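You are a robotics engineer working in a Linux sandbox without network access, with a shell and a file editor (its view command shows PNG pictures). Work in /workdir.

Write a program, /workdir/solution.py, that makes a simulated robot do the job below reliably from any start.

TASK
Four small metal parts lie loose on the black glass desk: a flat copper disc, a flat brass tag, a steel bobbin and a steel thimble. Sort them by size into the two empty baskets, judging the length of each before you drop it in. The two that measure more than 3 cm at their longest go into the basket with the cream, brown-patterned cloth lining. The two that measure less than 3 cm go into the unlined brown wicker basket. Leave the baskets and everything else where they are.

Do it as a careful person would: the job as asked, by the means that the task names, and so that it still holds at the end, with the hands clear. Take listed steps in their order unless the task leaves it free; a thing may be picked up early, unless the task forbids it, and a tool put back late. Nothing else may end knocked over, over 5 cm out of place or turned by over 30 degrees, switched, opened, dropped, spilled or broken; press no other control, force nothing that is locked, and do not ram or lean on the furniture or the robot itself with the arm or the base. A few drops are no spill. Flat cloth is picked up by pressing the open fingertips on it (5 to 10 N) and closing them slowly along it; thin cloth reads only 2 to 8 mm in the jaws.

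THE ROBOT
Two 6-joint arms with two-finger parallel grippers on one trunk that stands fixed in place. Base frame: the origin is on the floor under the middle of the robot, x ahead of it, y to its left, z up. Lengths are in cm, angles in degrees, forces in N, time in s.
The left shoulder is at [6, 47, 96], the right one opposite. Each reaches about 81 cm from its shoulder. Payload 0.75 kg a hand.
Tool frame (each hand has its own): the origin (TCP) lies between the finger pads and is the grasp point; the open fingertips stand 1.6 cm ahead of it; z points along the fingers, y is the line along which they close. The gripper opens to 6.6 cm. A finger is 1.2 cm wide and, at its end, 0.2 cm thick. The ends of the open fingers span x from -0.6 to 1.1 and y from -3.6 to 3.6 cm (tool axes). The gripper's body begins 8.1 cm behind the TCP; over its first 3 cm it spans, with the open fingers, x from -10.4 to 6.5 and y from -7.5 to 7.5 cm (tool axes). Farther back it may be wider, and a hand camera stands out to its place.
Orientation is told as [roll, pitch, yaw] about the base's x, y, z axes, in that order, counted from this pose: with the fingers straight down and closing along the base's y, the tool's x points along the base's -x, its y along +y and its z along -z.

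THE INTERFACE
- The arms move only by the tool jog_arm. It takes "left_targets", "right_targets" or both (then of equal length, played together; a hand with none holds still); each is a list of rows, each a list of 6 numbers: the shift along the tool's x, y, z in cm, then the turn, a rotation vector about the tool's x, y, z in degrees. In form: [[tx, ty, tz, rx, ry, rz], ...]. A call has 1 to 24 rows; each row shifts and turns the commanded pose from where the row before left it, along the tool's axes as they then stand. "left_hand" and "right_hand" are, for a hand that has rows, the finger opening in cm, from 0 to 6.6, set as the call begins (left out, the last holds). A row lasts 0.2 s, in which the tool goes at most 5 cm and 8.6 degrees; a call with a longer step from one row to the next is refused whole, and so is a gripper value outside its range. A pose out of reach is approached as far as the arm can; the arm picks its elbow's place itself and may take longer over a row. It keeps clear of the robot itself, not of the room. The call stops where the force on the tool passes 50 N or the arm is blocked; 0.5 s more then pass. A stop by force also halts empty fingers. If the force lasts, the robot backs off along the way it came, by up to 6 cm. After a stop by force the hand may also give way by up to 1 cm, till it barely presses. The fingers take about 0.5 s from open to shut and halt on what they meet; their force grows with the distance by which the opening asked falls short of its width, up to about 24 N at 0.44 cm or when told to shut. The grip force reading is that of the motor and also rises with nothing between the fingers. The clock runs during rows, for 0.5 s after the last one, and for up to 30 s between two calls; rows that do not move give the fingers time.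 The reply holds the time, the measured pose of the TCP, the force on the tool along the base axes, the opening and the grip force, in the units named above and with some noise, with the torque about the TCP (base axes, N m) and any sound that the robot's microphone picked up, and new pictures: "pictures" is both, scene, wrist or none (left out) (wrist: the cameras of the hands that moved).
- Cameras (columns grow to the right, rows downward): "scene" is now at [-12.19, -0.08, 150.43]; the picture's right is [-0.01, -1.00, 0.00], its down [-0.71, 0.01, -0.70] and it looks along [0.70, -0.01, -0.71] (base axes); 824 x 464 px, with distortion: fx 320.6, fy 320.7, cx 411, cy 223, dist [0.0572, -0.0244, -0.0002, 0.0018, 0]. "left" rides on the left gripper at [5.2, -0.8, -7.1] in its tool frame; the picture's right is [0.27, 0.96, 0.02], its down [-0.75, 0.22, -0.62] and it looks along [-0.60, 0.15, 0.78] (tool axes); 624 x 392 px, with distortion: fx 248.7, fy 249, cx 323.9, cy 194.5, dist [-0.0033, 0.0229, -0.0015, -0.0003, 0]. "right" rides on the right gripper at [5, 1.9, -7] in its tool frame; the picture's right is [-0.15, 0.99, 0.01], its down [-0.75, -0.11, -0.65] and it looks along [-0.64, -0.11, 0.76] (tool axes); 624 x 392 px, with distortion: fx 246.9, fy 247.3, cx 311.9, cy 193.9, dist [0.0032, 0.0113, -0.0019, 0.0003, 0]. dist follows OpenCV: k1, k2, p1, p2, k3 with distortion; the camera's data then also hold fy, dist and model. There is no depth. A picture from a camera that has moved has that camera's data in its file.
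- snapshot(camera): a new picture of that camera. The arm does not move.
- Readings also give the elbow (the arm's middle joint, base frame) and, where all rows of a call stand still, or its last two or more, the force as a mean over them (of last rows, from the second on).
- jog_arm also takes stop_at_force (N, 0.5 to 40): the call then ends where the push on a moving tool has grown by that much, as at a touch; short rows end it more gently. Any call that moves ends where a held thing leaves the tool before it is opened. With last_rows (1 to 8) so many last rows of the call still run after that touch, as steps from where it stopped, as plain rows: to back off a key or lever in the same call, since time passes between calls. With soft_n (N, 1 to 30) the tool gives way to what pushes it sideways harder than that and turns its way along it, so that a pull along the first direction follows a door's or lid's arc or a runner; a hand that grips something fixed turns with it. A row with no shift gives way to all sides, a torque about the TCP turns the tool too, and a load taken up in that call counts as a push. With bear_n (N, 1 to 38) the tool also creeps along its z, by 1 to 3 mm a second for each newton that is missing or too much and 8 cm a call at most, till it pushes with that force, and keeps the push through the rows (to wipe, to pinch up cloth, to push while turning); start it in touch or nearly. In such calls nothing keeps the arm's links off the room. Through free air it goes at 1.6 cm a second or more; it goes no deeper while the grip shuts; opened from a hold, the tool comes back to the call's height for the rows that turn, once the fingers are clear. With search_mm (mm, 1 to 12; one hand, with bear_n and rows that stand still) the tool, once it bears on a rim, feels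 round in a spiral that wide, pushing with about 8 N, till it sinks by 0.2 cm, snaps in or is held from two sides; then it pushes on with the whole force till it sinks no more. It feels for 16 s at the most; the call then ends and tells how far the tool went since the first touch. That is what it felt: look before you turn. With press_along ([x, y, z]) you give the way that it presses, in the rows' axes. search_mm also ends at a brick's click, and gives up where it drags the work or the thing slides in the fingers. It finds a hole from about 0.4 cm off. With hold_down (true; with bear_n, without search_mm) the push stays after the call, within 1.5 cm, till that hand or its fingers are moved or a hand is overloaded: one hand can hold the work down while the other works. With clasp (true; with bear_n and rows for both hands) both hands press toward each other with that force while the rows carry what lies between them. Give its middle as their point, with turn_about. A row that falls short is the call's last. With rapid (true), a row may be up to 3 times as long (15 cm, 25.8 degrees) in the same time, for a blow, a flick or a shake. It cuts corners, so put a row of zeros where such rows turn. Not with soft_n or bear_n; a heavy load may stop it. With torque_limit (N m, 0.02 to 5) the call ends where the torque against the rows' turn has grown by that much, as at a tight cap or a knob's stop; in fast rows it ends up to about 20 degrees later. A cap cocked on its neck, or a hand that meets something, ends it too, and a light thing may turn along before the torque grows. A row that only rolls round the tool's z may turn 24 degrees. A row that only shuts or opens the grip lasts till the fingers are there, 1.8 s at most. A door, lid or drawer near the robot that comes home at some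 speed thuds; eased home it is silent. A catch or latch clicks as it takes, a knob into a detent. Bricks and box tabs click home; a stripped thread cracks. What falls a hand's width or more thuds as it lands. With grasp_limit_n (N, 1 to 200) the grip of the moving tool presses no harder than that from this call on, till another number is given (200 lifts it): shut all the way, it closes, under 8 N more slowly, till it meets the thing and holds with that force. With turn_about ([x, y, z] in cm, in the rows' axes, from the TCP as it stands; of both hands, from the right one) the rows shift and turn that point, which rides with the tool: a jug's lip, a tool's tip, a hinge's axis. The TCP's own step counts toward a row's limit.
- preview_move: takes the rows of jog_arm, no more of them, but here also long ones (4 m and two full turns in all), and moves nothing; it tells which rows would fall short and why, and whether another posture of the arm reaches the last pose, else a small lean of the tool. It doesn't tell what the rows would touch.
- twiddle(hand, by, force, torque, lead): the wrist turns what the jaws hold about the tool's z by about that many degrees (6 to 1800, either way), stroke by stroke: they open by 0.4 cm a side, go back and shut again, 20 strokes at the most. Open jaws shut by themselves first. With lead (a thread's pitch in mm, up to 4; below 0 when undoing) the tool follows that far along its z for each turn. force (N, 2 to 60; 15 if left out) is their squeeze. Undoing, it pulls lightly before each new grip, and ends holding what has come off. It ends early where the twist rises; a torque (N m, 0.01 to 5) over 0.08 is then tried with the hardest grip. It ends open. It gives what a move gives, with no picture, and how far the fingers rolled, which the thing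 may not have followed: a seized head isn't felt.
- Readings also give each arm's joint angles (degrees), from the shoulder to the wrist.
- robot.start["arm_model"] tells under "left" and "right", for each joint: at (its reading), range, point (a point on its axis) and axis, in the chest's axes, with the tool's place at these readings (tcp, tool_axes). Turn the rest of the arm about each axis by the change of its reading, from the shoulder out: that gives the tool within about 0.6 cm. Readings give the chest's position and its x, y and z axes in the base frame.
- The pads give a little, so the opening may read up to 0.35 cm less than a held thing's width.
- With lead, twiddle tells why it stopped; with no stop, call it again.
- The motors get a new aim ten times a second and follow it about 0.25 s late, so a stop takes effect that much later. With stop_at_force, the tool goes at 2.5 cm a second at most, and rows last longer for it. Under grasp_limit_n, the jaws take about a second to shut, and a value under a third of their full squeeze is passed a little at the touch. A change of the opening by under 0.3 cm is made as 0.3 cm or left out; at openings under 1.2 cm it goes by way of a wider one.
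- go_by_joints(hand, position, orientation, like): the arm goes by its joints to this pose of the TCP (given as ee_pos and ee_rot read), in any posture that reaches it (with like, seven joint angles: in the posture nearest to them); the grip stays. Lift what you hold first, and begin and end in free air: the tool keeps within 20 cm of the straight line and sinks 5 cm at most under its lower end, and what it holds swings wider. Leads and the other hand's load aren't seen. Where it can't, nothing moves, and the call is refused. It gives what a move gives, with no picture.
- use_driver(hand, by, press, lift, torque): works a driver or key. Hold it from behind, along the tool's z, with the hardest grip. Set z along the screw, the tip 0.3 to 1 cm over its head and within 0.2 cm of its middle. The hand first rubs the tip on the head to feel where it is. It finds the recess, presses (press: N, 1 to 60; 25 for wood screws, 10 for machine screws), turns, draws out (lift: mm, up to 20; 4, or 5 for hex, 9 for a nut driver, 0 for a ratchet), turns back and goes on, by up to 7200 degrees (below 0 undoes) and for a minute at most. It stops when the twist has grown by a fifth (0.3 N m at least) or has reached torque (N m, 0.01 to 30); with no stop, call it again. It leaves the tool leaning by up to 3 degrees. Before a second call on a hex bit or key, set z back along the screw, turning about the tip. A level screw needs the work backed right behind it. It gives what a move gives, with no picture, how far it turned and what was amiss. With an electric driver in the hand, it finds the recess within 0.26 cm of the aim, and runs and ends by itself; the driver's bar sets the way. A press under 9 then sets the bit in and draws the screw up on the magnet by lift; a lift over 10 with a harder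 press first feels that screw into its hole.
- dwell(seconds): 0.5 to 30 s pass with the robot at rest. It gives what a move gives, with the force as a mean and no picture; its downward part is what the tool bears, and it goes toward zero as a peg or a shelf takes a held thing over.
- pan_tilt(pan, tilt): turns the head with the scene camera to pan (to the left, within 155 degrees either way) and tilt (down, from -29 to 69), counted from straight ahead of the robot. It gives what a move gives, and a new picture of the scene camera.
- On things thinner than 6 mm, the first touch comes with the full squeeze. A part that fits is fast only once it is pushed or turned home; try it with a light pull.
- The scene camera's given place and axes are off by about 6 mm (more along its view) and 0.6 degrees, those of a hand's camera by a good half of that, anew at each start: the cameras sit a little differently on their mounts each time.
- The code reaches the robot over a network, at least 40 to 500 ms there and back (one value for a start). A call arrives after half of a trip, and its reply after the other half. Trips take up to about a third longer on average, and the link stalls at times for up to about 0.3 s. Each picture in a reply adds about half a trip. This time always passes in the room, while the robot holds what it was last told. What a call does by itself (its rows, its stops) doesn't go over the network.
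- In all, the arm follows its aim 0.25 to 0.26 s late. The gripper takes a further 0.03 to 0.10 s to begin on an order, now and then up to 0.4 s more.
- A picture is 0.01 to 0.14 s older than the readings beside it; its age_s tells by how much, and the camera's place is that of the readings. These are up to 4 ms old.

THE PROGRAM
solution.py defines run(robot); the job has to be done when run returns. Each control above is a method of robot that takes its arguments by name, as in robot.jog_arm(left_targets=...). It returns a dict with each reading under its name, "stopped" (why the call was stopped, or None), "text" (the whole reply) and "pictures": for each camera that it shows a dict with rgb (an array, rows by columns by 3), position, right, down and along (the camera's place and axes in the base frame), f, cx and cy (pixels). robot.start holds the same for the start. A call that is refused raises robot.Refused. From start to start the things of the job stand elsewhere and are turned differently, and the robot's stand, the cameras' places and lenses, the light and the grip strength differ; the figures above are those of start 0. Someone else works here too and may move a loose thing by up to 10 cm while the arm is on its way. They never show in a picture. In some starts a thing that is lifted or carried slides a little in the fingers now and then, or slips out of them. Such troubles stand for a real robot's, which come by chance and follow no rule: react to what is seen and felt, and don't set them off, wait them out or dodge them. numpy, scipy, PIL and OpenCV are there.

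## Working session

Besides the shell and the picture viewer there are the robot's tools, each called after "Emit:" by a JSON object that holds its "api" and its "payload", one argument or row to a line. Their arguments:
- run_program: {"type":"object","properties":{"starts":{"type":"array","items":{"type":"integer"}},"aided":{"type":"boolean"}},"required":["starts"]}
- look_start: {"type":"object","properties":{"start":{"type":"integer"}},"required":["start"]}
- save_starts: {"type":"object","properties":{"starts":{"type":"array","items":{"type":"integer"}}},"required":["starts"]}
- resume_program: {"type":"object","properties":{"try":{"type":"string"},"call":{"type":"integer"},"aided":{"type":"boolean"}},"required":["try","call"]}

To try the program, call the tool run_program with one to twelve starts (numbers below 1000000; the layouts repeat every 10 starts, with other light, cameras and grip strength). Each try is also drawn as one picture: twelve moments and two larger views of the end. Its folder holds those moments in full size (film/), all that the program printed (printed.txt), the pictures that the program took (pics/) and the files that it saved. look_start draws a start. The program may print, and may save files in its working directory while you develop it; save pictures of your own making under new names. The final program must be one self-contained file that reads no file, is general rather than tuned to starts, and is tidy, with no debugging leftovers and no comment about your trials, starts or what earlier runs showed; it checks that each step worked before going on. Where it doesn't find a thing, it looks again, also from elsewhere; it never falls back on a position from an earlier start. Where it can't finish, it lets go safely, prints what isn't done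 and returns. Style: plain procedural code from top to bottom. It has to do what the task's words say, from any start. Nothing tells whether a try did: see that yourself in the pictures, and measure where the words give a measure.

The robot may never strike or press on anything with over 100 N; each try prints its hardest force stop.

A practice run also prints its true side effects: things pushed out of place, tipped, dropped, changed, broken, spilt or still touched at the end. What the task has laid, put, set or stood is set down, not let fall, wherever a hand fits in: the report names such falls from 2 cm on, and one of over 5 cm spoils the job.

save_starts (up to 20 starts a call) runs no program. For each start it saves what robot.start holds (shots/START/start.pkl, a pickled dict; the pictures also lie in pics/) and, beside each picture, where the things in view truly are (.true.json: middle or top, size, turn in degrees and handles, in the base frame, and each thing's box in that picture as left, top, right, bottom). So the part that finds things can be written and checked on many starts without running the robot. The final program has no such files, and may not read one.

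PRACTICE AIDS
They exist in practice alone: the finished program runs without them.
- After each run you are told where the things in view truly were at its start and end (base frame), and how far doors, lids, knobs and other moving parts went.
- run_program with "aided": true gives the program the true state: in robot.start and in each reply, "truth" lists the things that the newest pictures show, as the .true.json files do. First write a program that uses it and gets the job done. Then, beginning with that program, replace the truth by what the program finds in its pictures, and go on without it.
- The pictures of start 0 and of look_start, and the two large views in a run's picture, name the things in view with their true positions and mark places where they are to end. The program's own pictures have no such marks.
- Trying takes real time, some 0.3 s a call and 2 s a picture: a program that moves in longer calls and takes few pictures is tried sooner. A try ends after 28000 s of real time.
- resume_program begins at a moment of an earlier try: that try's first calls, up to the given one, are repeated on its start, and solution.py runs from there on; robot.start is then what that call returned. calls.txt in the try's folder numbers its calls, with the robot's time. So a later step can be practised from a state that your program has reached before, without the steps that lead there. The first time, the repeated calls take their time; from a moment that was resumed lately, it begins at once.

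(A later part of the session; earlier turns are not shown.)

```bash
cd /workdir; wc -l dev/main.py; sed -n 1,400p dev/main.py
```

```text
1182 dev/main.py
"""Sort four small metal parts by their measured length into two baskets.

The head camera finds the baskets and suggests where parts lie. A hand camera then measures each
part from above, and the same pictures reveal the errors of that arm's joint readings. A part that
lies too close to a basket to be gripped is first slid clear with a fingertip. One that lies out of
reach of the hand that serves its basket is first set down where both hands reach it.
Lengths are in cm and angles in radians. A pose is a TCP position p and a matrix R of tool axes.
"""
from types import SimpleNamespace

import cv2
import numpy as np
from scipy.optimize import differential_evolution, least_squares, minimize
from scipy.spatial.transform import Rotation

LENGTH_LIMIT = 3.0
PARTS_PER_BASKET = 2
DEAREST_GRASPS = (10, 10, 3, np.inf, 3)  # for each try at one place; over this price a part is slid clear first
ROUNDS = 28
BASKETS = {
    "lined": SimpleNamespace(half=np.array([10.6, 9.1]), height=8.6, corner=4.3, rim=1.5),
    "wicker": SimpleNamespace(half=np.array([12.1, 9.6]), height=11.6, corner=4.0, rim=1.3),
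}
USUAL_DESK_HEIGHT = 78.0  # a first guess, refined by the hand cameras and by touch
TRAVEL_HEIGHT = 19.0  # of the TCP over the desk, clear of both baskets
LIGHT_FORCE, TOUCH_FORCE = 12.0, 16.0  # in N as read, with the joints' friction
UNSEEN = -1000.0  # the pixel place of a point that a lens cannot see

DEGREE = np.pi / 180
UP = np.array([0.0, 0.0, 1.0])
FINGERS_DOWN = np.diag([-1.0, 1.0, -1.0])
SHOULDERS = {"left": np.array([6.0, 47.0, 96.0]), "right": np.array([6.0, -47.0, 96.0])}
UPPER_ARM, FOREARM, WRIST_TO_TCP = 30.6, 30.0, 20.0
PLANNED_REACH, FULL_REACH = 59.0, 60.1  # from the shoulder to the wrist
PLANNED_ROLL, FULL_ROLL = 157 * DEGREE, 170 * DEGREE
LEAST_BEND, MOST_BEND = 25 * DEGREE, 120 * DEGREE
MOST_LEAN = 50 * DEGREE

# Usual errors: of the joint readings from the shoulder out, and of the head camera's place and axes.
JOINT_ERRORS = np.array([1, 1, 1.5, 3, 3, 3]) * DEGREE
USUAL_ERRORS = {"left": JOINT_ERRORS, "right": JOINT_ERRORS, "head": np.r_[0.5, 0.5, 0.9, [0.6 * DEGREE] * 3]}

# The hand in tool axes. FINGER: z, least x, greatest x, thickness. HAND_BOXES: x, y and z ranges.
FINGER = np.array([[-6.5, -2.2, 2.7, 2.8], [-5.0, -2.1, 2.6, 2.3], [-3.6, -2.0, 1.9, 1.8],
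                   [-2.3, -1.55, 1.6, 1.5], [-1.0, -1.1, 1.35, 1.1], [0.3, -0.6, 1.07, 0.7],
                   [1.6, -0.1, 0.79, 0.25]])
TIP = np.array([0.35, 0.0, 1.6])
FINGER_EDGES = np.array([[[0.79, 3.27, 1.6], [-0.1, 3.27, 1.6]],
                         [[-0.1, 3.27, 1.6], [-1.82, 3.76, -3.0]],
                         [[0.79, 3.43, 1.6], [1.56, 3.72, -2.0]]])
HAND_BOXES = np.array([[[-3.2, 2.2], [-7.5, 7.5], [-10.8, -8.1]],
                       [[3.5, 6.6], [-2.8, 2.8], [-10.0, -7.2]],
                       [[-10.8, -3.0], [-2.7, 2.7], [-14.5, -10.4]],
                       [[-3.6, 3.2], [-3.0, 3.0], [-23.0, -11.0]]])


class StepFailed(Exception):
    """A step did not work; the desk has to be looked at again."""


# ---------------------------------------------------------------- geometry

def length(v):
    return np.linalg.norm(v, axis=-1)


def unit(v):
    return v / length(v)[..., None]


def excess(value, limit):
    return np.maximum(value - limit, 0)


def turn2(angle):
    return np.array([[np.cos(angle), np.sin(angle)], [-np.sin(angle), np.cos(angle)]])


def compass(count):
    """Level directions, evenly spread."""
    return turn2(np.arange(count) * 2 * np.pi / count)[0].T


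def forearm(hand, p, z):
    """The forearm's direction and the wrist's distance from the shoulder, for fingers along z."""
    wrist = p - WRIST_TO_TCP * z - SHOULDERS[hand]
    d = length(wrist)[..., None]
    fold = np.arccos(np.clip((d * d + FOREARM ** 2 - UPPER_ARM ** 2) / (2 * d * FOREARM), -1, 1))
    slope = np.arcsin(wrist[..., 2:] / d) - fold
    return unit(wrist * [1, 1, 0]) * np.cos(slope) + UP * np.sin(slope), d[..., 0]


def wrist_bend(hand, p, z):
    return np.arccos((forearm(hand, p, z)[0] * z).sum(-1))


def wrist_roll(hand, p, R):
    hinge = np.cross(forearm(hand, p, R[..., 2])[0], R[..., 2])
    return np.arctan2((hinge * R[..., 0]).sum(-1), (hinge * R[..., 1]).sum(-1))


def rolled_axes(hand, p, z, roll):
    hinge = unit(np.cross(forearm(hand, p, z)[0], z))
    y = hinge * np.cos(roll) + np.cross(z, hinge) * np.sin(roll)
    return np.stack([np.cross(y, z), y, z], -1)


def leaning_axes(yaw, pitch, tilt):
    """Tool axes; pitch leans the hand about its closing line, tilt takes that line out of level."""
    angles = np.stack(np.broadcast_arrays(yaw, tilt, pitch), -1)
    return Rotation.from_euler("ZXY", angles).as_matrix() @ FINGERS_DOWN


def within_reach(hand, p, z, reach=PLANNED_REACH):
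    """The place p, drawn level towards the shoulder as far as the arm's length demands."""
    wrist = p - WRIST_TO_TCP * z - SHOULDERS[hand]
    excess = length(wrist[..., :2]) - np.sqrt(reach ** 2 - wrist[..., 2] ** 2)
    return p - unit(wrist * [1, 1, 0]) * np.maximum(excess, 0)[..., None]


def corrected(hand, p, R, errors):
    """Where a pose that is read as p, R truly is, if the joints are off by these angles."""
    z = R[..., 2]
    wrist, along = p - WRIST_TO_TCP * z, forearm(hand, p, z)[0]
    side = unit(np.cross(UP, along))
    joints = [(UP, SHOULDERS[hand]), (side, SHOULDERS[hand]), (side, wrist - FOREARM * along),
              (along, wrist), (unit(np.cross(along, z)), wrist), (z, wrist)]
    turn = sum(error * axis for error, (axis, _) in zip(errors, joints))
    shift = sum(error * np.cross(axis, p - pivot) for error, (axis, pivot) in zip(errors, joints))
    return p + shift, Rotation.from_rotvec(turn).as_matrix() @ R


def fingertips(opening):
    return np.array([(x, side * opening / 2, FINGER[-1, 0]) for x in FINGER[-1, 1:3] for side in (-1, 1)])


def tip_drop(R, opening):
    """How far the lowest corner of the fingertips lies under the TCP."""
    return -(R[..., 2, :] @ fingertips(opening).T).min(-1)


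def lowest_middle(R, points, depth):
    """From the TCP to the middle of those points of the hand that lie within a depth of the lowest."""
    heights = R[..., 2, :] @ points.T
    weights = excess(depth, heights - heights.min(-1, keepdims=True))
    return np.einsum("...ij,...j->...i", R, weights @ points / weights.sum(-1, keepdims=True))


def hand_points(opening):
    """Points along the edges of the fingers and of the hand's body, in tool axes."""
    points = [(x, side * (opening / 2 + thickness), z)
              for z, *ends, thickness in FINGER for x in ends for side in (-1, 0, 1)]
    for box in HAND_BOXES:
        ticks = [np.linspace(low, high, int((high - low) / 2) + 2) for low, high in box]
        grid = np.stack(np.meshgrid(*ticks), -1).reshape(-1, 3)
        points.extend(grid[(grid[..., None] == box).sum((1, 2)) >= 2])
    return np.array(points)


def rim_distance(basket, xy):
    """Level distance from the outer edge of a basket's rim, negative inside it."""
    shape = BASKETS[basket.kind]
    q = np.abs((xy - basket.xy) @ turn2(basket.yaw).T) - (shape.half - shape.corner) * basket.size
    return corner_distance(q[..., 0], q[..., 1]) - shape.corner * basket.size


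def corner_distance(u, v):
    """Signed distance from the quadrant where both u and v are negative."""
    return np.hypot(np.maximum(u, 0), np.maximum(v, 0)) + np.minimum(np.maximum(u, v), 0)


def rim_height(job, basket):
    return job.desk + BASKETS[basket.kind].height * basket.size


def clearance(job, points, others=()):
    """The least gap between a set of points and the baskets' walls or the other parts."""
    xy, z = points[..., :2], points[..., 2]
    gaps = [corner_distance(length(xy - other.xy) - other.length / 2, z - job.desk - 2 * other.middle)
            for other in others]
    for basket in job.baskets.values():
        outside, over = rim_distance(basket, xy), z - rim_height(job, basket)
        inside = -outside - BASKETS[basket.kind].rim + 0.17 * np.minimum(over, 0)
        gaps.append(corner_distance(np.maximum(outside, inside), over))
    return np.min(gaps, axis=(0, -1))


# ---------------------------------------------------------------- moving

def read_pose(reply, hand):
    turn = Rotation.from_euler("xyz", reply[hand + "_ee_rot"], degrees=True)
    return np.array(reply[hand + "_ee_pos"], float), turn.as_matrix() @ FINGERS_DOWN


def true_pose(job, hand):
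    return corrected(hand, *read_pose(job.reply, hand), job.errors[hand])


def opening_of(job, hand):
    return job.reply[hand + "_gripper_width"]


def jog(job, hand, rows, **options):
    try:
        job.reply = job.robot.jog_arm(**{hand + "_targets": np.array(rows).tolist()}, **options)
    except job.robot.Refused as refusal:
        raise StepFailed(str(refusal)) from refusal
    if job.reply["stopped"] or "out of reach" in job.reply["text"]:
        job.aims[hand] = read_pose(job.reply, hand)
        raise StepFailed(job.reply["stopped"] or "the arm fell short of a pose")


def command(job, hand, goal, axes, step=3.0, pictures="none"):
    """Take the commanded pose straight to a goal, rolling the wrist the way its range allows."""
    start, start_axes = job.aims[hand]
    rolls = np.array([wrist_roll(hand, start, start_axes), wrist_roll(hand, goal, axes)])
    if abs(np.unwrap(rolls)[1]) < 2 * np.pi - FULL_ROLL:
        rolls = np.unwrap(rolls)
    rolls[1] = np.clip(rolls[1], -FULL_ROLL, FULL_ROLL)
    count = int(length(goal - start) / step) + 1
    while True:
        rows, poses = [], [job.aims[hand]]
        for t in np.arange(1, count + 1) / count:
            p, R = poses[-1]
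            z = unit(start_axes[:, 2] * (1 - t) + axes[:, 2] * t)
            q = within_reach(hand, start * (1 - t) + goal * t, z, FULL_REACH)
            Q = rolled_axes(hand, q, z, rolls[0] * (1 - t) + rolls[1] * t)
            rows.append(np.r_[R.T @ (q - p), Rotation.from_matrix(R.T @ Q).as_rotvec(degrees=True)])
            poses.append((q, Q))
        if length(np.array(rows)[:, 3:]).max() < 8.3 or count > 200:
            break
        count += 1 + count // 8
    for first in range(0, count, 23):
        last = min(first + 23, count)
        jog(job, hand, rows[first:last] + [np.zeros(6)], pictures=pictures if last == count else "none")
        job.aims[hand] = poses[last]


def go(job, hand, p, R, **options):
    """Move to a true pose, give or take the joints' friction."""
    p = within_reach(hand, p, R[:, 2])
    command(job, hand, *corrected(hand, p, R, -job.errors[hand]), **options)


def steer(job, hand, p, R, **options):
    """Move by what is missing to a true pose, which makes up for the joints' friction."""
    p = within_reach(hand, p, R[:, 2], FULL_REACH - 0.5)
    (now, axes), (aim, aim_axes) = true_pose(job, hand), job.aims[hand]
    command(job, hand, aim + p - now, aim_axes @ axes.T @ R, step=1.5, **options)


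def set_opening(job, hand, opening):
    jog(job, hand, np.zeros((3, 6)), **{hand + "_hand": float(np.clip(opening, 0, 6.6))})
    return opening_of(job, hand)


def on_desk(job, xy):
    return np.r_[xy, job.desk]


def travelling(job, p):
    return p * [1, 1, 0] + UP * (job.desk + TRAVEL_HEIGHT)


def rise(job, hand, height=TRAVEL_HEIGHT):
    """Go straight up until the TCP is this high over the desk."""
    p, R = true_pose(job, hand)
    missing = job.desk + height - p[2]
    if missing > 2.5:
        go(job, hand, p + UP * missing / 2, R, step=1.2)
        go(job, hand, p + UP * missing, R, step=2.0)


def park(job, hand):
    """Raise the hand and put it beside its shoulder, out of the head camera's way."""
    p = SHOULDERS[hand] + [17, 17 * np.sign(SHOULDERS[hand][1]), 19]
    if length(job.aims[hand][0] - p) > 2:
        rise(job, hand)
        command(job, hand, p, rolled_axes(hand, p, -UP, 0.0), step=4.5)


def pressing(job, hand):
    return job.reply[hand + "_force"][2]


def ease_off(job, hand):
    """Take back most of a touch's force, so that the fingertips can slide."""
    for _ in range(4):
        if pressing(job, hand) > LIGHT_FORCE:
            p, R = true_pose(job, hand)
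            steer(job, hand, p + UP * 0.1, R)


def touch_down(job, hand, p, R, slow_from=1.2):
    """Lower the hand to the pose p, R and on in short steps until it stalls; tell how high over p."""
    for lift in (slow_from + 1.6, slow_from):
        if pressing(job, hand) < LIGHT_FORCE:
            steer(job, hand, p + UP * lift, R)
    stalls = 0
    while True:
        before, axes = true_pose(job, hand)
        sideways = 0.6 * (p - before)[:2] * (before[2] - p[2] > 0.4 and not stalls)
        steer(job, hand, before + np.r_[sideways, -0.3], axes)
        z = true_pose(job, hand)[0][2]
        stalls = stalls + 1 if before[2] - z < 0.1 else 0
        by_friction = np.searchsorted([0.25, 0.8, 1.4], z - p[2])  # stalls high over p take longer to be believed
        if stalls > by_friction or pressing(job, hand) > TOUCH_FORCE:
            ease_off(job, hand)
            return z - p[2]
        if z < p[2] - 2.0 or job.aims[hand][0][2] < p[2] - 5.0:
            raise StepFailed("the fingers did not meet the desk")


# ---------------------------------------------------------------- pictures

def view_of(picture):
    return SimpleNamespace(
        rgb=np.asarray(picture["rgb"], np.float32), position=np.array(picture["position"], float),
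        axes=np.array([picture["right"], picture["down"], picture["along"]], float).T,
        focus=np.array([picture["f"], picture.get("fy", picture["f"])]),
        centre=np.array([picture["cx"], picture["cy"]]), distortion=picture.get("dist", [0] * 5))


def head_camera(position, axes, errors):
    return position + axes @ errors[:3], axes @ Rotation.from_rotvec(errors[3:]).as_matrix()


def head_view(job, reply):
    """A head picture, placed by the present estimate of that camera's errors."""
    view = view_of(reply["pictures"]["scene"])
    view.reading = view.position, view.axes
    view.position, view.axes = head_camera(*view.reading, job.errors["head"])
    return view


def hand_view(job, hand, reply):
    """A hand picture, placed by the present estimate of the camera's mount and the joint errors."""
    view = view_of(reply["pictures"][hand])
    view.hand, view.opening, view.reading = hand, reply[hand + "_gripper_width"], read_pose(reply, hand)
    p, view.tool = corrected(hand, *view.reading, job.errors[hand])
    view.position = p + view.tool @ job.mounts[hand]
    view.axes = view.tool @ view.reading[1].T @ view.axes
    return view


def at_height(origin, ray, z):
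    """Where a ray passes the height z."""
    return origin[..., :2] + ray[..., :2] * (z - origin[..., 2:]) / ray[..., 2:]


def project(view, points):
    c = (points - view.position) @ view.axes
    depth = np.maximum(c[..., 2], 0.5 * length(c))
    x, y = c[..., 0] / depth, c[..., 1] / depth
    k1, k2, p1, p2, k3 = view.distortion
    r = x * x + y * y
    gain = 1 + r * (k1 + r * (k2 + r * k3))
    bent = np.stack([x * gain + 2 * p1 * x * y + p2 * (r + 2 * x * x),
                     y * gain + 2 * p2 * x * y + p1 * (r + 2 * y * y)], -1)
    return np.where((c[..., 2] < depth)[..., None], UNSEEN, view.centre + view.focus * bent)


def sample(image, pixels):
    flat = pixels.reshape(-1, pixels.shape[-2], 2).astype(np.float32)
    return cv2.remap(image, flat, None, cv2.INTER_LINEAR).reshape(pixels.shape[:-1] + image.shape[2:])


def blurred(image, sigma):
    return cv2.GaussianBlur(image, (0, 0), sigma)


def level_grid(low, high, z, per_cm):
    x, y = np.meshgrid(np.arange(low[0], high[0], 1 / per_cm), np.arange(low[1], high[1], 1 / per_cm))
    return np.dstack([x, y, np.full_like(x, z)])


def shifted(image, by):
    return sample(image, level_grid((0, 0), image.shape[1::-1], 0, 1)[..., :2] + by)


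def maximise(score, start, steps):
    simplex = np.vstack([start, start + np.diag(steps)])
    best = minimize(lambda x: -score(x), start, method="Nelder-Mead",
                    options=dict(initial_simplex=simplex, xatol=0.003, fatol=0.001))
    return best.x, -best.fun


def edge_directions(rgb, sigma):
    """For each pixel, the direction of the edge there as a vector of twice its angle."""
    image = blurred(np.sqrt(rgb + 4), sigma) * sigma / 8
    gx, gy = cv2.Sobel(image, -1, 1, 0), cv2.Sobel(image, -1, 0, 1)
    peak = cv2.dilate((gx * gx + gy * gy).sum(-1), np.ones((int(4 * sigma + 1),) * 2, np.uint8)) + 0.01
    return np.dstack([(gy * gy - gx * gx).sum(-1) / peak, -2 * (gx * gy).sum(-1) / peak])


def fit_camera_mount(job, hand):
    """Place a hand's camera in tool axes by where all its pictures so far show the open fingers' edges."""
    p, R = read_pose(job.reply, hand)
    view = view_of(job.reply["pictures"][hand])
    view.position, view.axes = R.T @ (view.position - p), R.T @ view.axes
```

```bash
cd /workdir; sed -n 400,800p dev/main.py
```

```text
    view.position, view.axes = R.T @ (view.position - p), R.T @ view.axes
    job.finger_pictures[hand] += np.array([edge_directions(view.rgb, sigma) for sigma in (2.5, 1.2)])
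    coarse, fine = job.finger_pictures[hand]
    edges = np.vstack([FINGER_EDGES, FINGER_EDGES * [1, -1, 1]])
    points = np.linspace(edges[:, 0], edges[:, 1], 12)
    dx, dy = unit(project(view, points[2:]) - project(view, points[:-2])).reshape(-1, 2).T
    wanted, points = np.c_[dx * dx - dy * dy, 2 * dx * dy], points[1:-1].reshape(-1, 3)

    def agreement(shift, image=fine):
        return (sample(image, project(view, points - shift[..., None, :])) * wanted).sum(-1).mean(-1)

    shifts = np.mgrid[-0.9:0.91:0.1, -0.9:0.91:0.1, -1.8:1.81:0.2].reshape(3, -1).T @ view.axes.T
    shift, _ = maximise(agreement, shifts[agreement(shifts, coarse).argmax()], [0.08] * 3)
    job.mounts[hand] = view.position + shift


def look(job, hand, p, R):
    """Take a picture from a pose, with the fingers open."""
    go(job, hand, p, R, pictures="wrist")
    fit_camera_mount(job, hand)
    return job.reply


def in_sight(job, view, points):
    """Which points lie in a hand camera's picture and not behind its fingers."""
    pixels = project(view, points)
    seen = ((pixels > 2) & (pixels < np.array(view.rgb.shape[1::-1]) - 3)).all(-1)
    rays, camera = (points - view.position) @ view.tool, job.mounts[view.hand]
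    for z in np.arange(1.7, -6.5, -0.2):
        least, greatest, thickness = (np.interp(z, FINGER[:, 0], column) for column in FINGER.T[1:])
        at = camera + rays * (z - camera[2]) / np.maximum(rays[..., 2:], 0.01)
        depth = np.abs(at[..., 1]) - view.opening / 2
        seen &= ((at[..., 0] < least - 0.1) | (at[..., 0] > greatest + 0.1)
                 | (depth < -0.1) | (depth > thickness + 0.1))
    return seen


def basket_gap(job, view, points):
    """How closely the lines of sight to points on the desk pass a basket; negative behind one."""
    gaps = []
    for basket in job.baskets.values():
        at_rim = (rim_height(job, basket) - job.desk) / (view.position[2] - job.desk)
        for share in np.linspace(0, 1, 5):
            passing = points + (view.position - points) * at_rim * share
            gaps.append(rim_distance(basket, passing[..., :2]) + 2.0 * (1 - share))
    return np.min(gaps, axis=0)


# ---------------------------------------------------------------- finding the baskets

def rim_line(kind, yaw, size, count):
    """Points along the middle of a rim, about the basket's centre, and their outward normals."""
    shape = BASKETS[kind]
    angles = (np.arange(count) + 0.5) * 2 * np.pi / count
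    around = np.c_[np.cos(angles), np.sin(angles)]
    around = around / np.abs(around).max(1, keepdims=True) * shape.half
    core = np.clip(around, shape.corner - shape.half, shape.half - shape.corner)
    normals = unit(around - core)
    return size * (core + normals * (shape.corner - shape.rim / 2)) @ turn2(yaw), normals @ turn2(yaw)


def has_colour_of(kind, rgb):
    red, green, blue = np.moveaxis(rgb, -1, 0)
    if kind == "lined":
        return (red > 90) & (red > green - 15) & (green > blue - 15) & (blue > 0.22 * red)
    return (red > 1.25 * green) & (red > 1.8 * blue) & (blue < 60)


def rim_likeness(inner, top, outer, facing):
    """A rim is brighter than the wall under it, which shows outside where the wall faces the camera."""
    inner, outer = np.sqrt(top) - np.sqrt(inner), np.sqrt(top) - np.sqrt(outer)
    far = 0.7 * np.tanh(inner.mean(-1)) + 0.3 * np.tanh(np.abs(outer).mean(-1))
    near = 0.7 * np.tanh(outer.mean(-1)) + 0.3 * np.tanh(inner.mean(-1))
    return far + (near - far) * np.clip(0.5 + 2 * facing, 0, 1)


def rim_quality(job, view, basket):
    line, normals = rim_line(basket.kind, basket.yaw, basket.size, 120)
    across = basket.xy + line + normals * np.array([-1.3, 0, 1.3])[:, None, None]
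    pixels = project(view, np.dstack([across, np.full((3, 120), rim_height(job, basket) - 0.3)]))
    facing = (unit(view.position[:2] - across[1]) * normals).sum(-1)
    return rim_likeness(*sample(view.rgb, pixels), facing).mean()


def find_basket(job, view, kind):
    """The best match for a basket's rim and colour in a head picture, anywhere near the arms."""
    grid = level_grid((20, -105), (105, 105), job.desk + BASKETS[kind].height, 2)
    plan = sample(blurred(view.rgb, 0.7), project(view, grid))
    coloured = np.minimum(cv2.blur(has_colour_of(kind, plan).astype(np.float32), (27, 27)) / 0.8, 1)
    to_camera = unit(view.position[:2] - grid[..., :2] + 1e-6)
    likeness = [np.pad(rim_likeness(shifted(plan, -3 * n), plan, shifted(plan, 3 * n), to_camera @ n), 40)
                for n in compass(16)]
    rows, columns = coloured.shape
    guesses = []
    for size in (0.92, 0.96, 1.0, 1.04, 1.08):
        for yaw in np.arange(0, 180, 4) * DEGREE:
            line, normals = rim_line(kind, yaw, size, 60)
            headings = np.round(np.arctan2(normals[:, 1], normals[:, 0]) * 8 / np.pi).astype(int) % 16
            votes = coloured * sum(likeness[k][j:j + rows, i:i + columns]
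                                   for k, (i, j) in zip(headings, np.round(2 * line + 40).astype(int)))
            guesses.append((votes.max(), *grid.reshape(-1, 3)[votes.argmax(), :2], yaw, size))

    def basket_at(x, quality=0.0):
        return SimpleNamespace(kind=kind, xy=x[:2], yaw=x[2], size=x[3], quality=quality)

    fits = [maximise(lambda x: rim_quality(job, view, basket_at(x)), np.array(guess[1:]), [0.3, 0.3, 0.03, 0.02])
            for guess in sorted(guesses)[-4:]]
    return basket_at(*max(fits, key=lambda fit: fit[1]))


def texture(rgb):
    """A picture's fine pattern, freed of brightness and contrast."""
    shade = np.log(blurred(rgb.mean(-1), 0.8) + 15)
    shade -= blurred(shade, 3)
    return shade / np.sqrt(blurred(shade ** 2, 3) + 0.001)


def rim_grid(job, basket, half):
    """A square of points round a basket's centre, at the height of its rim."""
    return level_grid(basket.xy - half, basket.xy + half + 0.1, rim_height(job, basket), 2.5)


def locate_baskets(job):
    """Find both baskets with the head camera, turning the head if need be, and note how they look."""
    pan, tilt = job.robot.start["head pan, tilt"]
    for aside, lower in ((0, 0), (0, 10), (25, 0), (-25, 0), (55, 0), (-55, 0)):
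        job.overview = job.robot.pan_tilt(pan=pan + aside, tilt=min(tilt + lower, 69))
        view = head_view(job, job.overview)
        found = {kind: find_basket(job, view, kind) for kind in BASKETS}
        apart = length(found["lined"].xy - found["wicker"].xy) > 16
        if apart and min(basket.quality for basket in found.values()) > 0.65:
            break
    else:
        raise StepFailed("the two baskets were not found")
    for basket in found.values():
        basket.ray = (np.r_[basket.xy, rim_height(job, basket)] - view.position) @ view.axes
        grid = rim_grid(job, basket, 16)
        basket.pattern = sample(texture(view.rgb), project(view, grid)) * (rim_distance(basket, grid[..., :2]) < 0.5)
    job.baskets = found


def arm_shadow(view, reply):
    """The pixels of a head picture that the robot's own arms cover."""
    shadow = np.zeros(view.rgb.shape[:2], np.float32)
    joint = 4.5 * unit(np.delete(np.mgrid[-1:2, -1:2, -1:2].reshape(3, -1).T, 13, axis=0))
    for hand, shoulder in SHOULDERS.items():
        p, R = read_pose(reply, hand)
        elbow, wrist = joint + reply[hand + "_elbow"], joint + p - WRIST_TO_TCP * R[:, 2]
        for link in (np.r_[joint + shoulder, elbow], np.r_[elbow, wrist], p + hand_points(6.6) @ R.T):
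            pixels = project(view, link).astype(np.int32)
            if (pixels > UNSEEN).any():
                cv2.fillConvexPoly(shadow, cv2.convexHull(pixels[pixels[:, 0] > UNSEEN]), 1)
    return shadow


def follow_baskets(job):
    """Find the baskets' patterns in the last reply's head picture; break off if one has been moved."""
    view = head_view(job, job.reply)
    free = 1 - arm_shadow(view, job.reply)
    shown = texture(view.rgb) * free
    for basket in job.baskets.values():
        pixels, centres = project(view, rim_grid(job, basket, 16 + 12)), rim_grid(job, basket, 12).reshape(-1, 3)
        match = (cv2.matchTemplate(sample(shown, pixels), basket.pattern, cv2.TM_CCORR)
                 / cv2.matchTemplate(sample(free, pixels) + 0.1, basket.pattern ** 2, cv2.TM_CCORR)).ravel()
        if match.max() > max(0.5, match[length(centres[:, :2] - basket.xy) < 1].max() + 0.1):
            centre = centres[match.argmax()]
            basket.xy, basket.ray = centre[:2], (centre - view.position) @ view.axes
            raise StepFailed(f"the {basket.kind} basket has been moved")


# ---------------------------------------------------------------- finding and measuring the parts

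def survey_desk(job):
    """From the head picture: specks that may be parts, boldest first, and a grid of places on the glass."""
    view = head_view(job, job.overview)
    grid = level_grid((24, -105), (85, 105), job.desk + 0.4, 4)
    xy, pixels = grid[..., :2], project(view, grid)
    middle = np.mean([basket.xy for basket in job.baskets.values()], axis=0)
    near = (length(xy - middle) < 55) & (np.min([length(xy - s[:2]) for s in SHOULDERS.values()], axis=0) < 80)
    shown = (sample(np.ones(view.rgb.shape[:2], np.float32), pixels) > 0.9) & (basket_gap(job, view, grid) > 0.3)
    plan = blurred(sample(view.rgb, pixels), 1.6)
    ground = cv2.medianBlur(plan.round().astype(np.uint8), 33).astype(np.float32)
    glass = shown & (np.ptp(ground, axis=-1) < 28 + 0.2 * ground.max(-1))
    shade = np.log(plan + 15)
    contrast = length(shade - np.log(ground + 15))
    all_round = np.sort([length(shade - shifted(shade, 13.6 * n)) for n in compass(16)], axis=0)[1]
    clarity = blurred(np.minimum(all_round, contrast) * shown * np.where(glass, 1, 0.3), 1.6)
    peaks = near & (clarity > 0.28) & (clarity == cv2.dilate(clarity, np.ones((17, 17), np.uint8)))
    order = np.argsort(-blurred(clarity, 6)[peaks])
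    margins = cv2.distanceTransform(np.pad(glass, 1).astype(np.uint8), cv2.DIST_L2, 5)[1:-1, 1:-1] / 4
    places = (glass & near)[::6, ::6]
    return SimpleNamespace(specks=xy[peaks][order], clear_specks=xy[peaks][order][clarity[peaks][order] > 0.5],
                           middle=middle, places=xy[::6, ::6][places], margins=margins[::6, ::6][places])


def convex_blobs(image, per_cm):
    """Contours of bright convex patches of a small part's area, each with a rank for its boldness."""
    shade = np.log(blurred(image, 1.0) + 10)
    for level in np.arange(3.3, 5.55, 0.06):
        for contour in cv2.findContours((shade > level).astype(np.uint8), cv2.RETR_LIST, cv2.CHAIN_APPROX_NONE)[0]:
            area = -cv2.contourArea(contour, oriented=True)
            if 1.4 < area / per_cm ** 2 < 24 and area > 0.85 * cv2.contourArea(cv2.convexHull(contour)):
                edge = contour[:, 0]
                outward = unit(edge - edge.mean(0) + 1e-6) * 0.15 * per_cm
                contrast = np.percentile(sample(shade, edge - outward) - sample(shade, edge + outward), 25)
                if contrast > 0.18 and 2 < edge.min() and edge.max() < len(image) - 4:
                    yield contrast * area ** 0.75, edge


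def on_glass(view, shape):
    """Whether a shape has dark glass round it, and lacks the green tint of the desk's frame under the glass."""
    middle = shape.border.mean(0)
    inside = sample(view.rgb, project(view, np.linspace(middle, shape.border, 7)[1:-1])) + 5
    around = sample(view.rgb, project(view, shape.border + 0.5 * unit(shape.border - middle)))
    tint = np.median(inside[..., 1] / inside[..., 0])
    return np.percentile(around[:, 0], 40) < 150 and tint < (0.97 if shape.square else 1.12)


def shape_of(view, border):
    """The place, size and turn of an outline, less what a standing part's height adds in a slanting view."""
    points = border[:, :2].astype(np.float32)
    xy, sides, angle = cv2.minAreaRect(points)
    width, longest = sorted(sides)
    ray = np.r_[xy, border[0, 2]] - view.position
    if_standing = max(width, longest + min(width, 2.3) * length(ray[:2]) / ray[2])
    flat = if_standing > LENGTH_LIMIT
    return SimpleNamespace(
        xy=np.array(xy), length=longest if flat else if_standing, width=width, middle=0.25 if flat else 1.1,
        yaw=(angle + 90 * (sides[1] > sides[0])) * DEGREE, border=border, reading=view.reading, ray=ray @ view.tool,
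        square=longest < 1.4 * width and cv2.contourArea(points) > 0.84 * longest * width)


def outlines(job, view, centre, half):
    """Shapes near a place on the desk that a hand picture shows whole: bright, or brass or copper red."""
    per_cm = 16
    grid = level_grid(centre - half, centre + half, job.desk + 0.6, per_cm)
    plan = sample(view.rgb, project(view, grid))
    brightness, redness = plan.max(-1), excess(plan[..., 0], 1.5 * plan[..., 2]) + 15
    gaps_filled = cv2.morphologyEx(brightness, cv2.MORPH_CLOSE, cv2.getStructuringElement(cv2.MORPH_ELLIPSE, (25, 25)))
    blobs = [(rank * weight, edge) for image, weight in ((brightness, 1), (redness, 0.25), (gaps_filled, 0.2))
             for rank, edge in convex_blobs(image, per_cm)]
    shapes = []
    for _, edge in sorted(blobs, key=lambda blob: -blob[0]):
        shape = shape_of(view, grid[edge[:, 1], edge[:, 0]])
        if shape.width > 1.1 and shape.length < 7.5 and all(length(shape.xy - other.xy) > 1.6 for other in shapes):
            shapes.append(shape)
    return [shape for shape in shapes if in_sight(job, view, shape.border).all()
            and basket_gap(job, view, shape.border).mean() > -0.5 and on_glass(view, shape)]


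def head_sighting(job, part):
    """The head camera's reading and its ray to the best match for a measured part, or None."""
    view = head_view(job, job.overview)
    grid = level_grid(part.xy - 8.5, part.xy + 8.51, job.desk + part.middle, 8)
    plan = np.sqrt(sample(view.rgb, project(view, grid)) + 10)
    q = np.abs(level_grid((-5, -5), (5.01, 5.01), 0, 8)[..., :2] @ turn2(part.yaw).T)
    distance = corner_distance(q[..., 0] - (part.length - part.width) / 2, q[..., 1]) - part.width / 2
    body, window = np.clip(0.5 - distance / 0.6, 0, 1), 1.0 * (distance < 1.2)
    body = (body - body.sum() / window.sum()) * window

    def filtered(image, kernel):
        return cv2.filter2D(image, -1, kernel)[40:-40, 40:-40]

    spread = (filtered(plan ** 2, window) - filtered(plan, window) ** 2 / window.sum()).sum(-1)
    match = (filtered(plan, body) ** 2).sum(-1) / (body ** 2).sum() / (spread + 0.5 * window.sum())
    best = grid[40:-40, 40:-40].reshape(-1, 3)[match.argmax()]
    if match.max() < 0.45 or np.abs(best[:2] - part.xy).max() > 3.4:
        return None
    return view.reading, (best - view.position) @ view.axes


def sighted_places(job, part, errors, desk):
    """Where each hand picture of a part puts it, and how far off that may be."""
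    p, R = (np.array(column) for column in zip(*[shape.reading for shape in part.shapes]))
    p, R = corrected(part.hand, p, R, errors[part.hand])
    cameras = p + R @ job.mounts[part.hand]
    rays = np.einsum("nij,nj->ni", R, [shape.ray for shape in part.shapes])
    doubts = np.hypot(0.004 * (cameras[:, 2] - desk), 0.4 * part.middle * length(rays[:, :2]) / rays[:, 2])
    return at_height(cameras, rays, desk + part.middle), doubts


def calibrate(job):
    """Fit the robot's errors and the desk's height to all sightings and touches, and place things anew."""
    def unpack(x):
        errors = {name: usual * share for (name, usual), share in zip(USUAL_ERRORS.items(), x[1:].reshape(3, 6))}
        return errors, USUAL_DESK_HEIGHT + x[0]

    def misfits(x):
        errors, desk = unpack(x)
        terms, middles = [x], []
        for part in job.parts:
            weight = 1.0 if part is job.parts[-1] else 0.5
            places, doubts = sighted_places(job, part, errors, desk)
            middles.append(np.average(places, 0, doubts ** -2))
            terms.append((weight * (places - middles[-1]) / doubts[:, None]).ravel())
            p, R = part.shapes[-1].reading
            terms.append(weight * (corrected(part.hand, p, R, errors[part.hand])[0] - p) / 0.6)
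            if part.same_as_last:
                terms.append((middles[-1] - middles[-2]) / 0.2)
            if part.from_head:
                position, axes = head_camera(*part.from_head[0], errors["head"])
                seen_at = at_height(position, axes @ part.from_head[1], desk + part.middle)
                terms.append((seen_at - middles[-1]) / (0.7 * part.middle))
        for hand, reading, opening in job.touches:
            p, R = corrected(hand, *reading, errors[hand])
            terms.append([(p[2] - tip_drop(R, opening) - desk) / 0.12])
        return np.concatenate(terms)

    job.errors, job.desk = unpack(least_squares(misfits, np.zeros(19), loss="soft_l1", f_scale=2.0, ftol=1e-4).x)
    for part in job.parts:
        places, doubts = sighted_places(job, part, job.errors, job.desk)
        part.xy = np.average(places, 0, doubts ** -2 * 2.0 ** np.arange(len(places)))
    view = head_view(job, job.overview)
    for basket in job.baskets.values():
        basket.xy = at_height(view.position, view.axes @ basket.ray, rim_height(job, basket))


def lies_on_desk(job, part):
    """Whether the lines of sight to a shape cross at the height of a part, not under or over it."""
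    lifts = np.arange(-3, 5, 0.1)
    spreads = [sighted_places(job, part, job.errors, job.desk + lift)[0].var(0).sum() for lift in lifts]
    return (-2.0 if part.from_head else -1.25) < lifts[np.argmin(spreads)] < 2.0


def sight(job, part, tolerance):
    """Look for a part in the hand picture of the last reply, and note the sighting."""
    view = hand_view(job, part.hand, job.reply)
    for shape in sorted(outlines(job, view, part.xy, 7.0), key=lambda shape: length(shape.xy - part.xy)):
        if length(shape.xy - part.xy) < tolerance and abs(shape.width - part.width) < 0.9:
            part.shapes.append(shape)
            return True
    return False


def take_size(part, shapes):
    """Give a part the size of the median one of its sightings, and choose its basket by that length."""
    shape = sorted(shapes, key=lambda shape: shape.length)[(len(shapes) - 1) // 2]
    part.length, part.width, part.yaw, part.middle = shape.length, shape.width, shape.yaw, shape.middle
    part.basket = "lined" if part.length > LENGTH_LIMIT else "wicker"


def setbacks_at(job, xy):
    return sum(length(xy - place) < 2.0 for place in job.setbacks)


def measure(job, hand, shape):
    """See a shape from both sides and from close above. A true part keeps its place; a reflection does not."""
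    part = SimpleNamespace(hand=hand, xy=shape.xy, width=shape.width, shapes=[shape])
    p, R = plan_look(job, hand, shape.xy)
    ahead, aside = unit(R.T[:2] * [1, 1, 0])
    high, replies = travelling(job, p), []
    for place, tolerance in ((high - 4 * ahead + 3.5 * aside, 1.6), (high - 3.5 * aside, 1.6), (p, 2.2)):
        if place is p:
            go(job, hand, high, R, pictures="scene")
            follow_baskets(job)
        replies.append(look(job, hand, place, R))
        sight(job, part, tolerance)
        if len(part.shapes) < len(replies):
            return None
    take_size(part, part.shapes)
    part.from_head = head_sighting(job, part)
    part.same_as_last = any(last.hand != hand and length(last.xy - part.xy) < 3.5 for last in job.untouched)
    job.parts.append(part)
    calibrate(job)
    if not lies_on_desk(job, part):
        job.parts.pop()
        calibrate(job)
        return None
    job.untouched = [part]
    seen = [shape for reply in replies for shape in outlines(job, hand_view(job, hand, reply), part.xy, 11.0)]
    part.others = [shape for shape in seen if length(shape.xy - part.xy) > 1.5
                   and sum(length(shape.xy - other.xy) < 0.8 for other in seen) > 1]
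    take_size(part, [shape for shape in seen if length(shape.xy - part.xy) < 0.5] or part.shapes)
    return part


def inspect(job, hand, xy):
    """Look down on a place with one hand; give the part that lies nearest to it, or None."""
    park(job, "left" if hand == "right" else "right")
    rise(job, hand)
    p, R = plan_look(job, hand, xy)
    shapes = outlines(job, hand_view(job, hand, look(job, hand, travelling(job, p), R)), xy, 13.0)
    shapes = [shape for shape in shapes if setbacks_at(job, shape.xy) < len(DEAREST_GRASPS)]
    for shape in sorted(shapes, key=lambda shape: length(shape.xy - xy))[:2]:
        rise(job, hand)
        part = measure(job, hand, shape)
        if part:
            return part
    return None


def find_part(job):
    """The next part on the desk. All of the glass is searched as long as one is unaccounted for."""
    locate_baskets(job)
    survey = job.survey = survey_desk(job)
    places = [(xy, 0.0) for xy in job.leads]
    places += [(xy, 2.5) for xy in sorted(survey.clear_specks[:5], key=lambda xy: setbacks_at(job, xy))]
    if min(job.put.values()) < PARTS_PER_BASKET:
        places += [(xy, 4.0) for xy in survey.specks[:10]]
        places += [(xy, 8.0) for xy in sorted(survey.places, key=lambda xy: length(xy - survey.middle))]
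    job.leads = []
```

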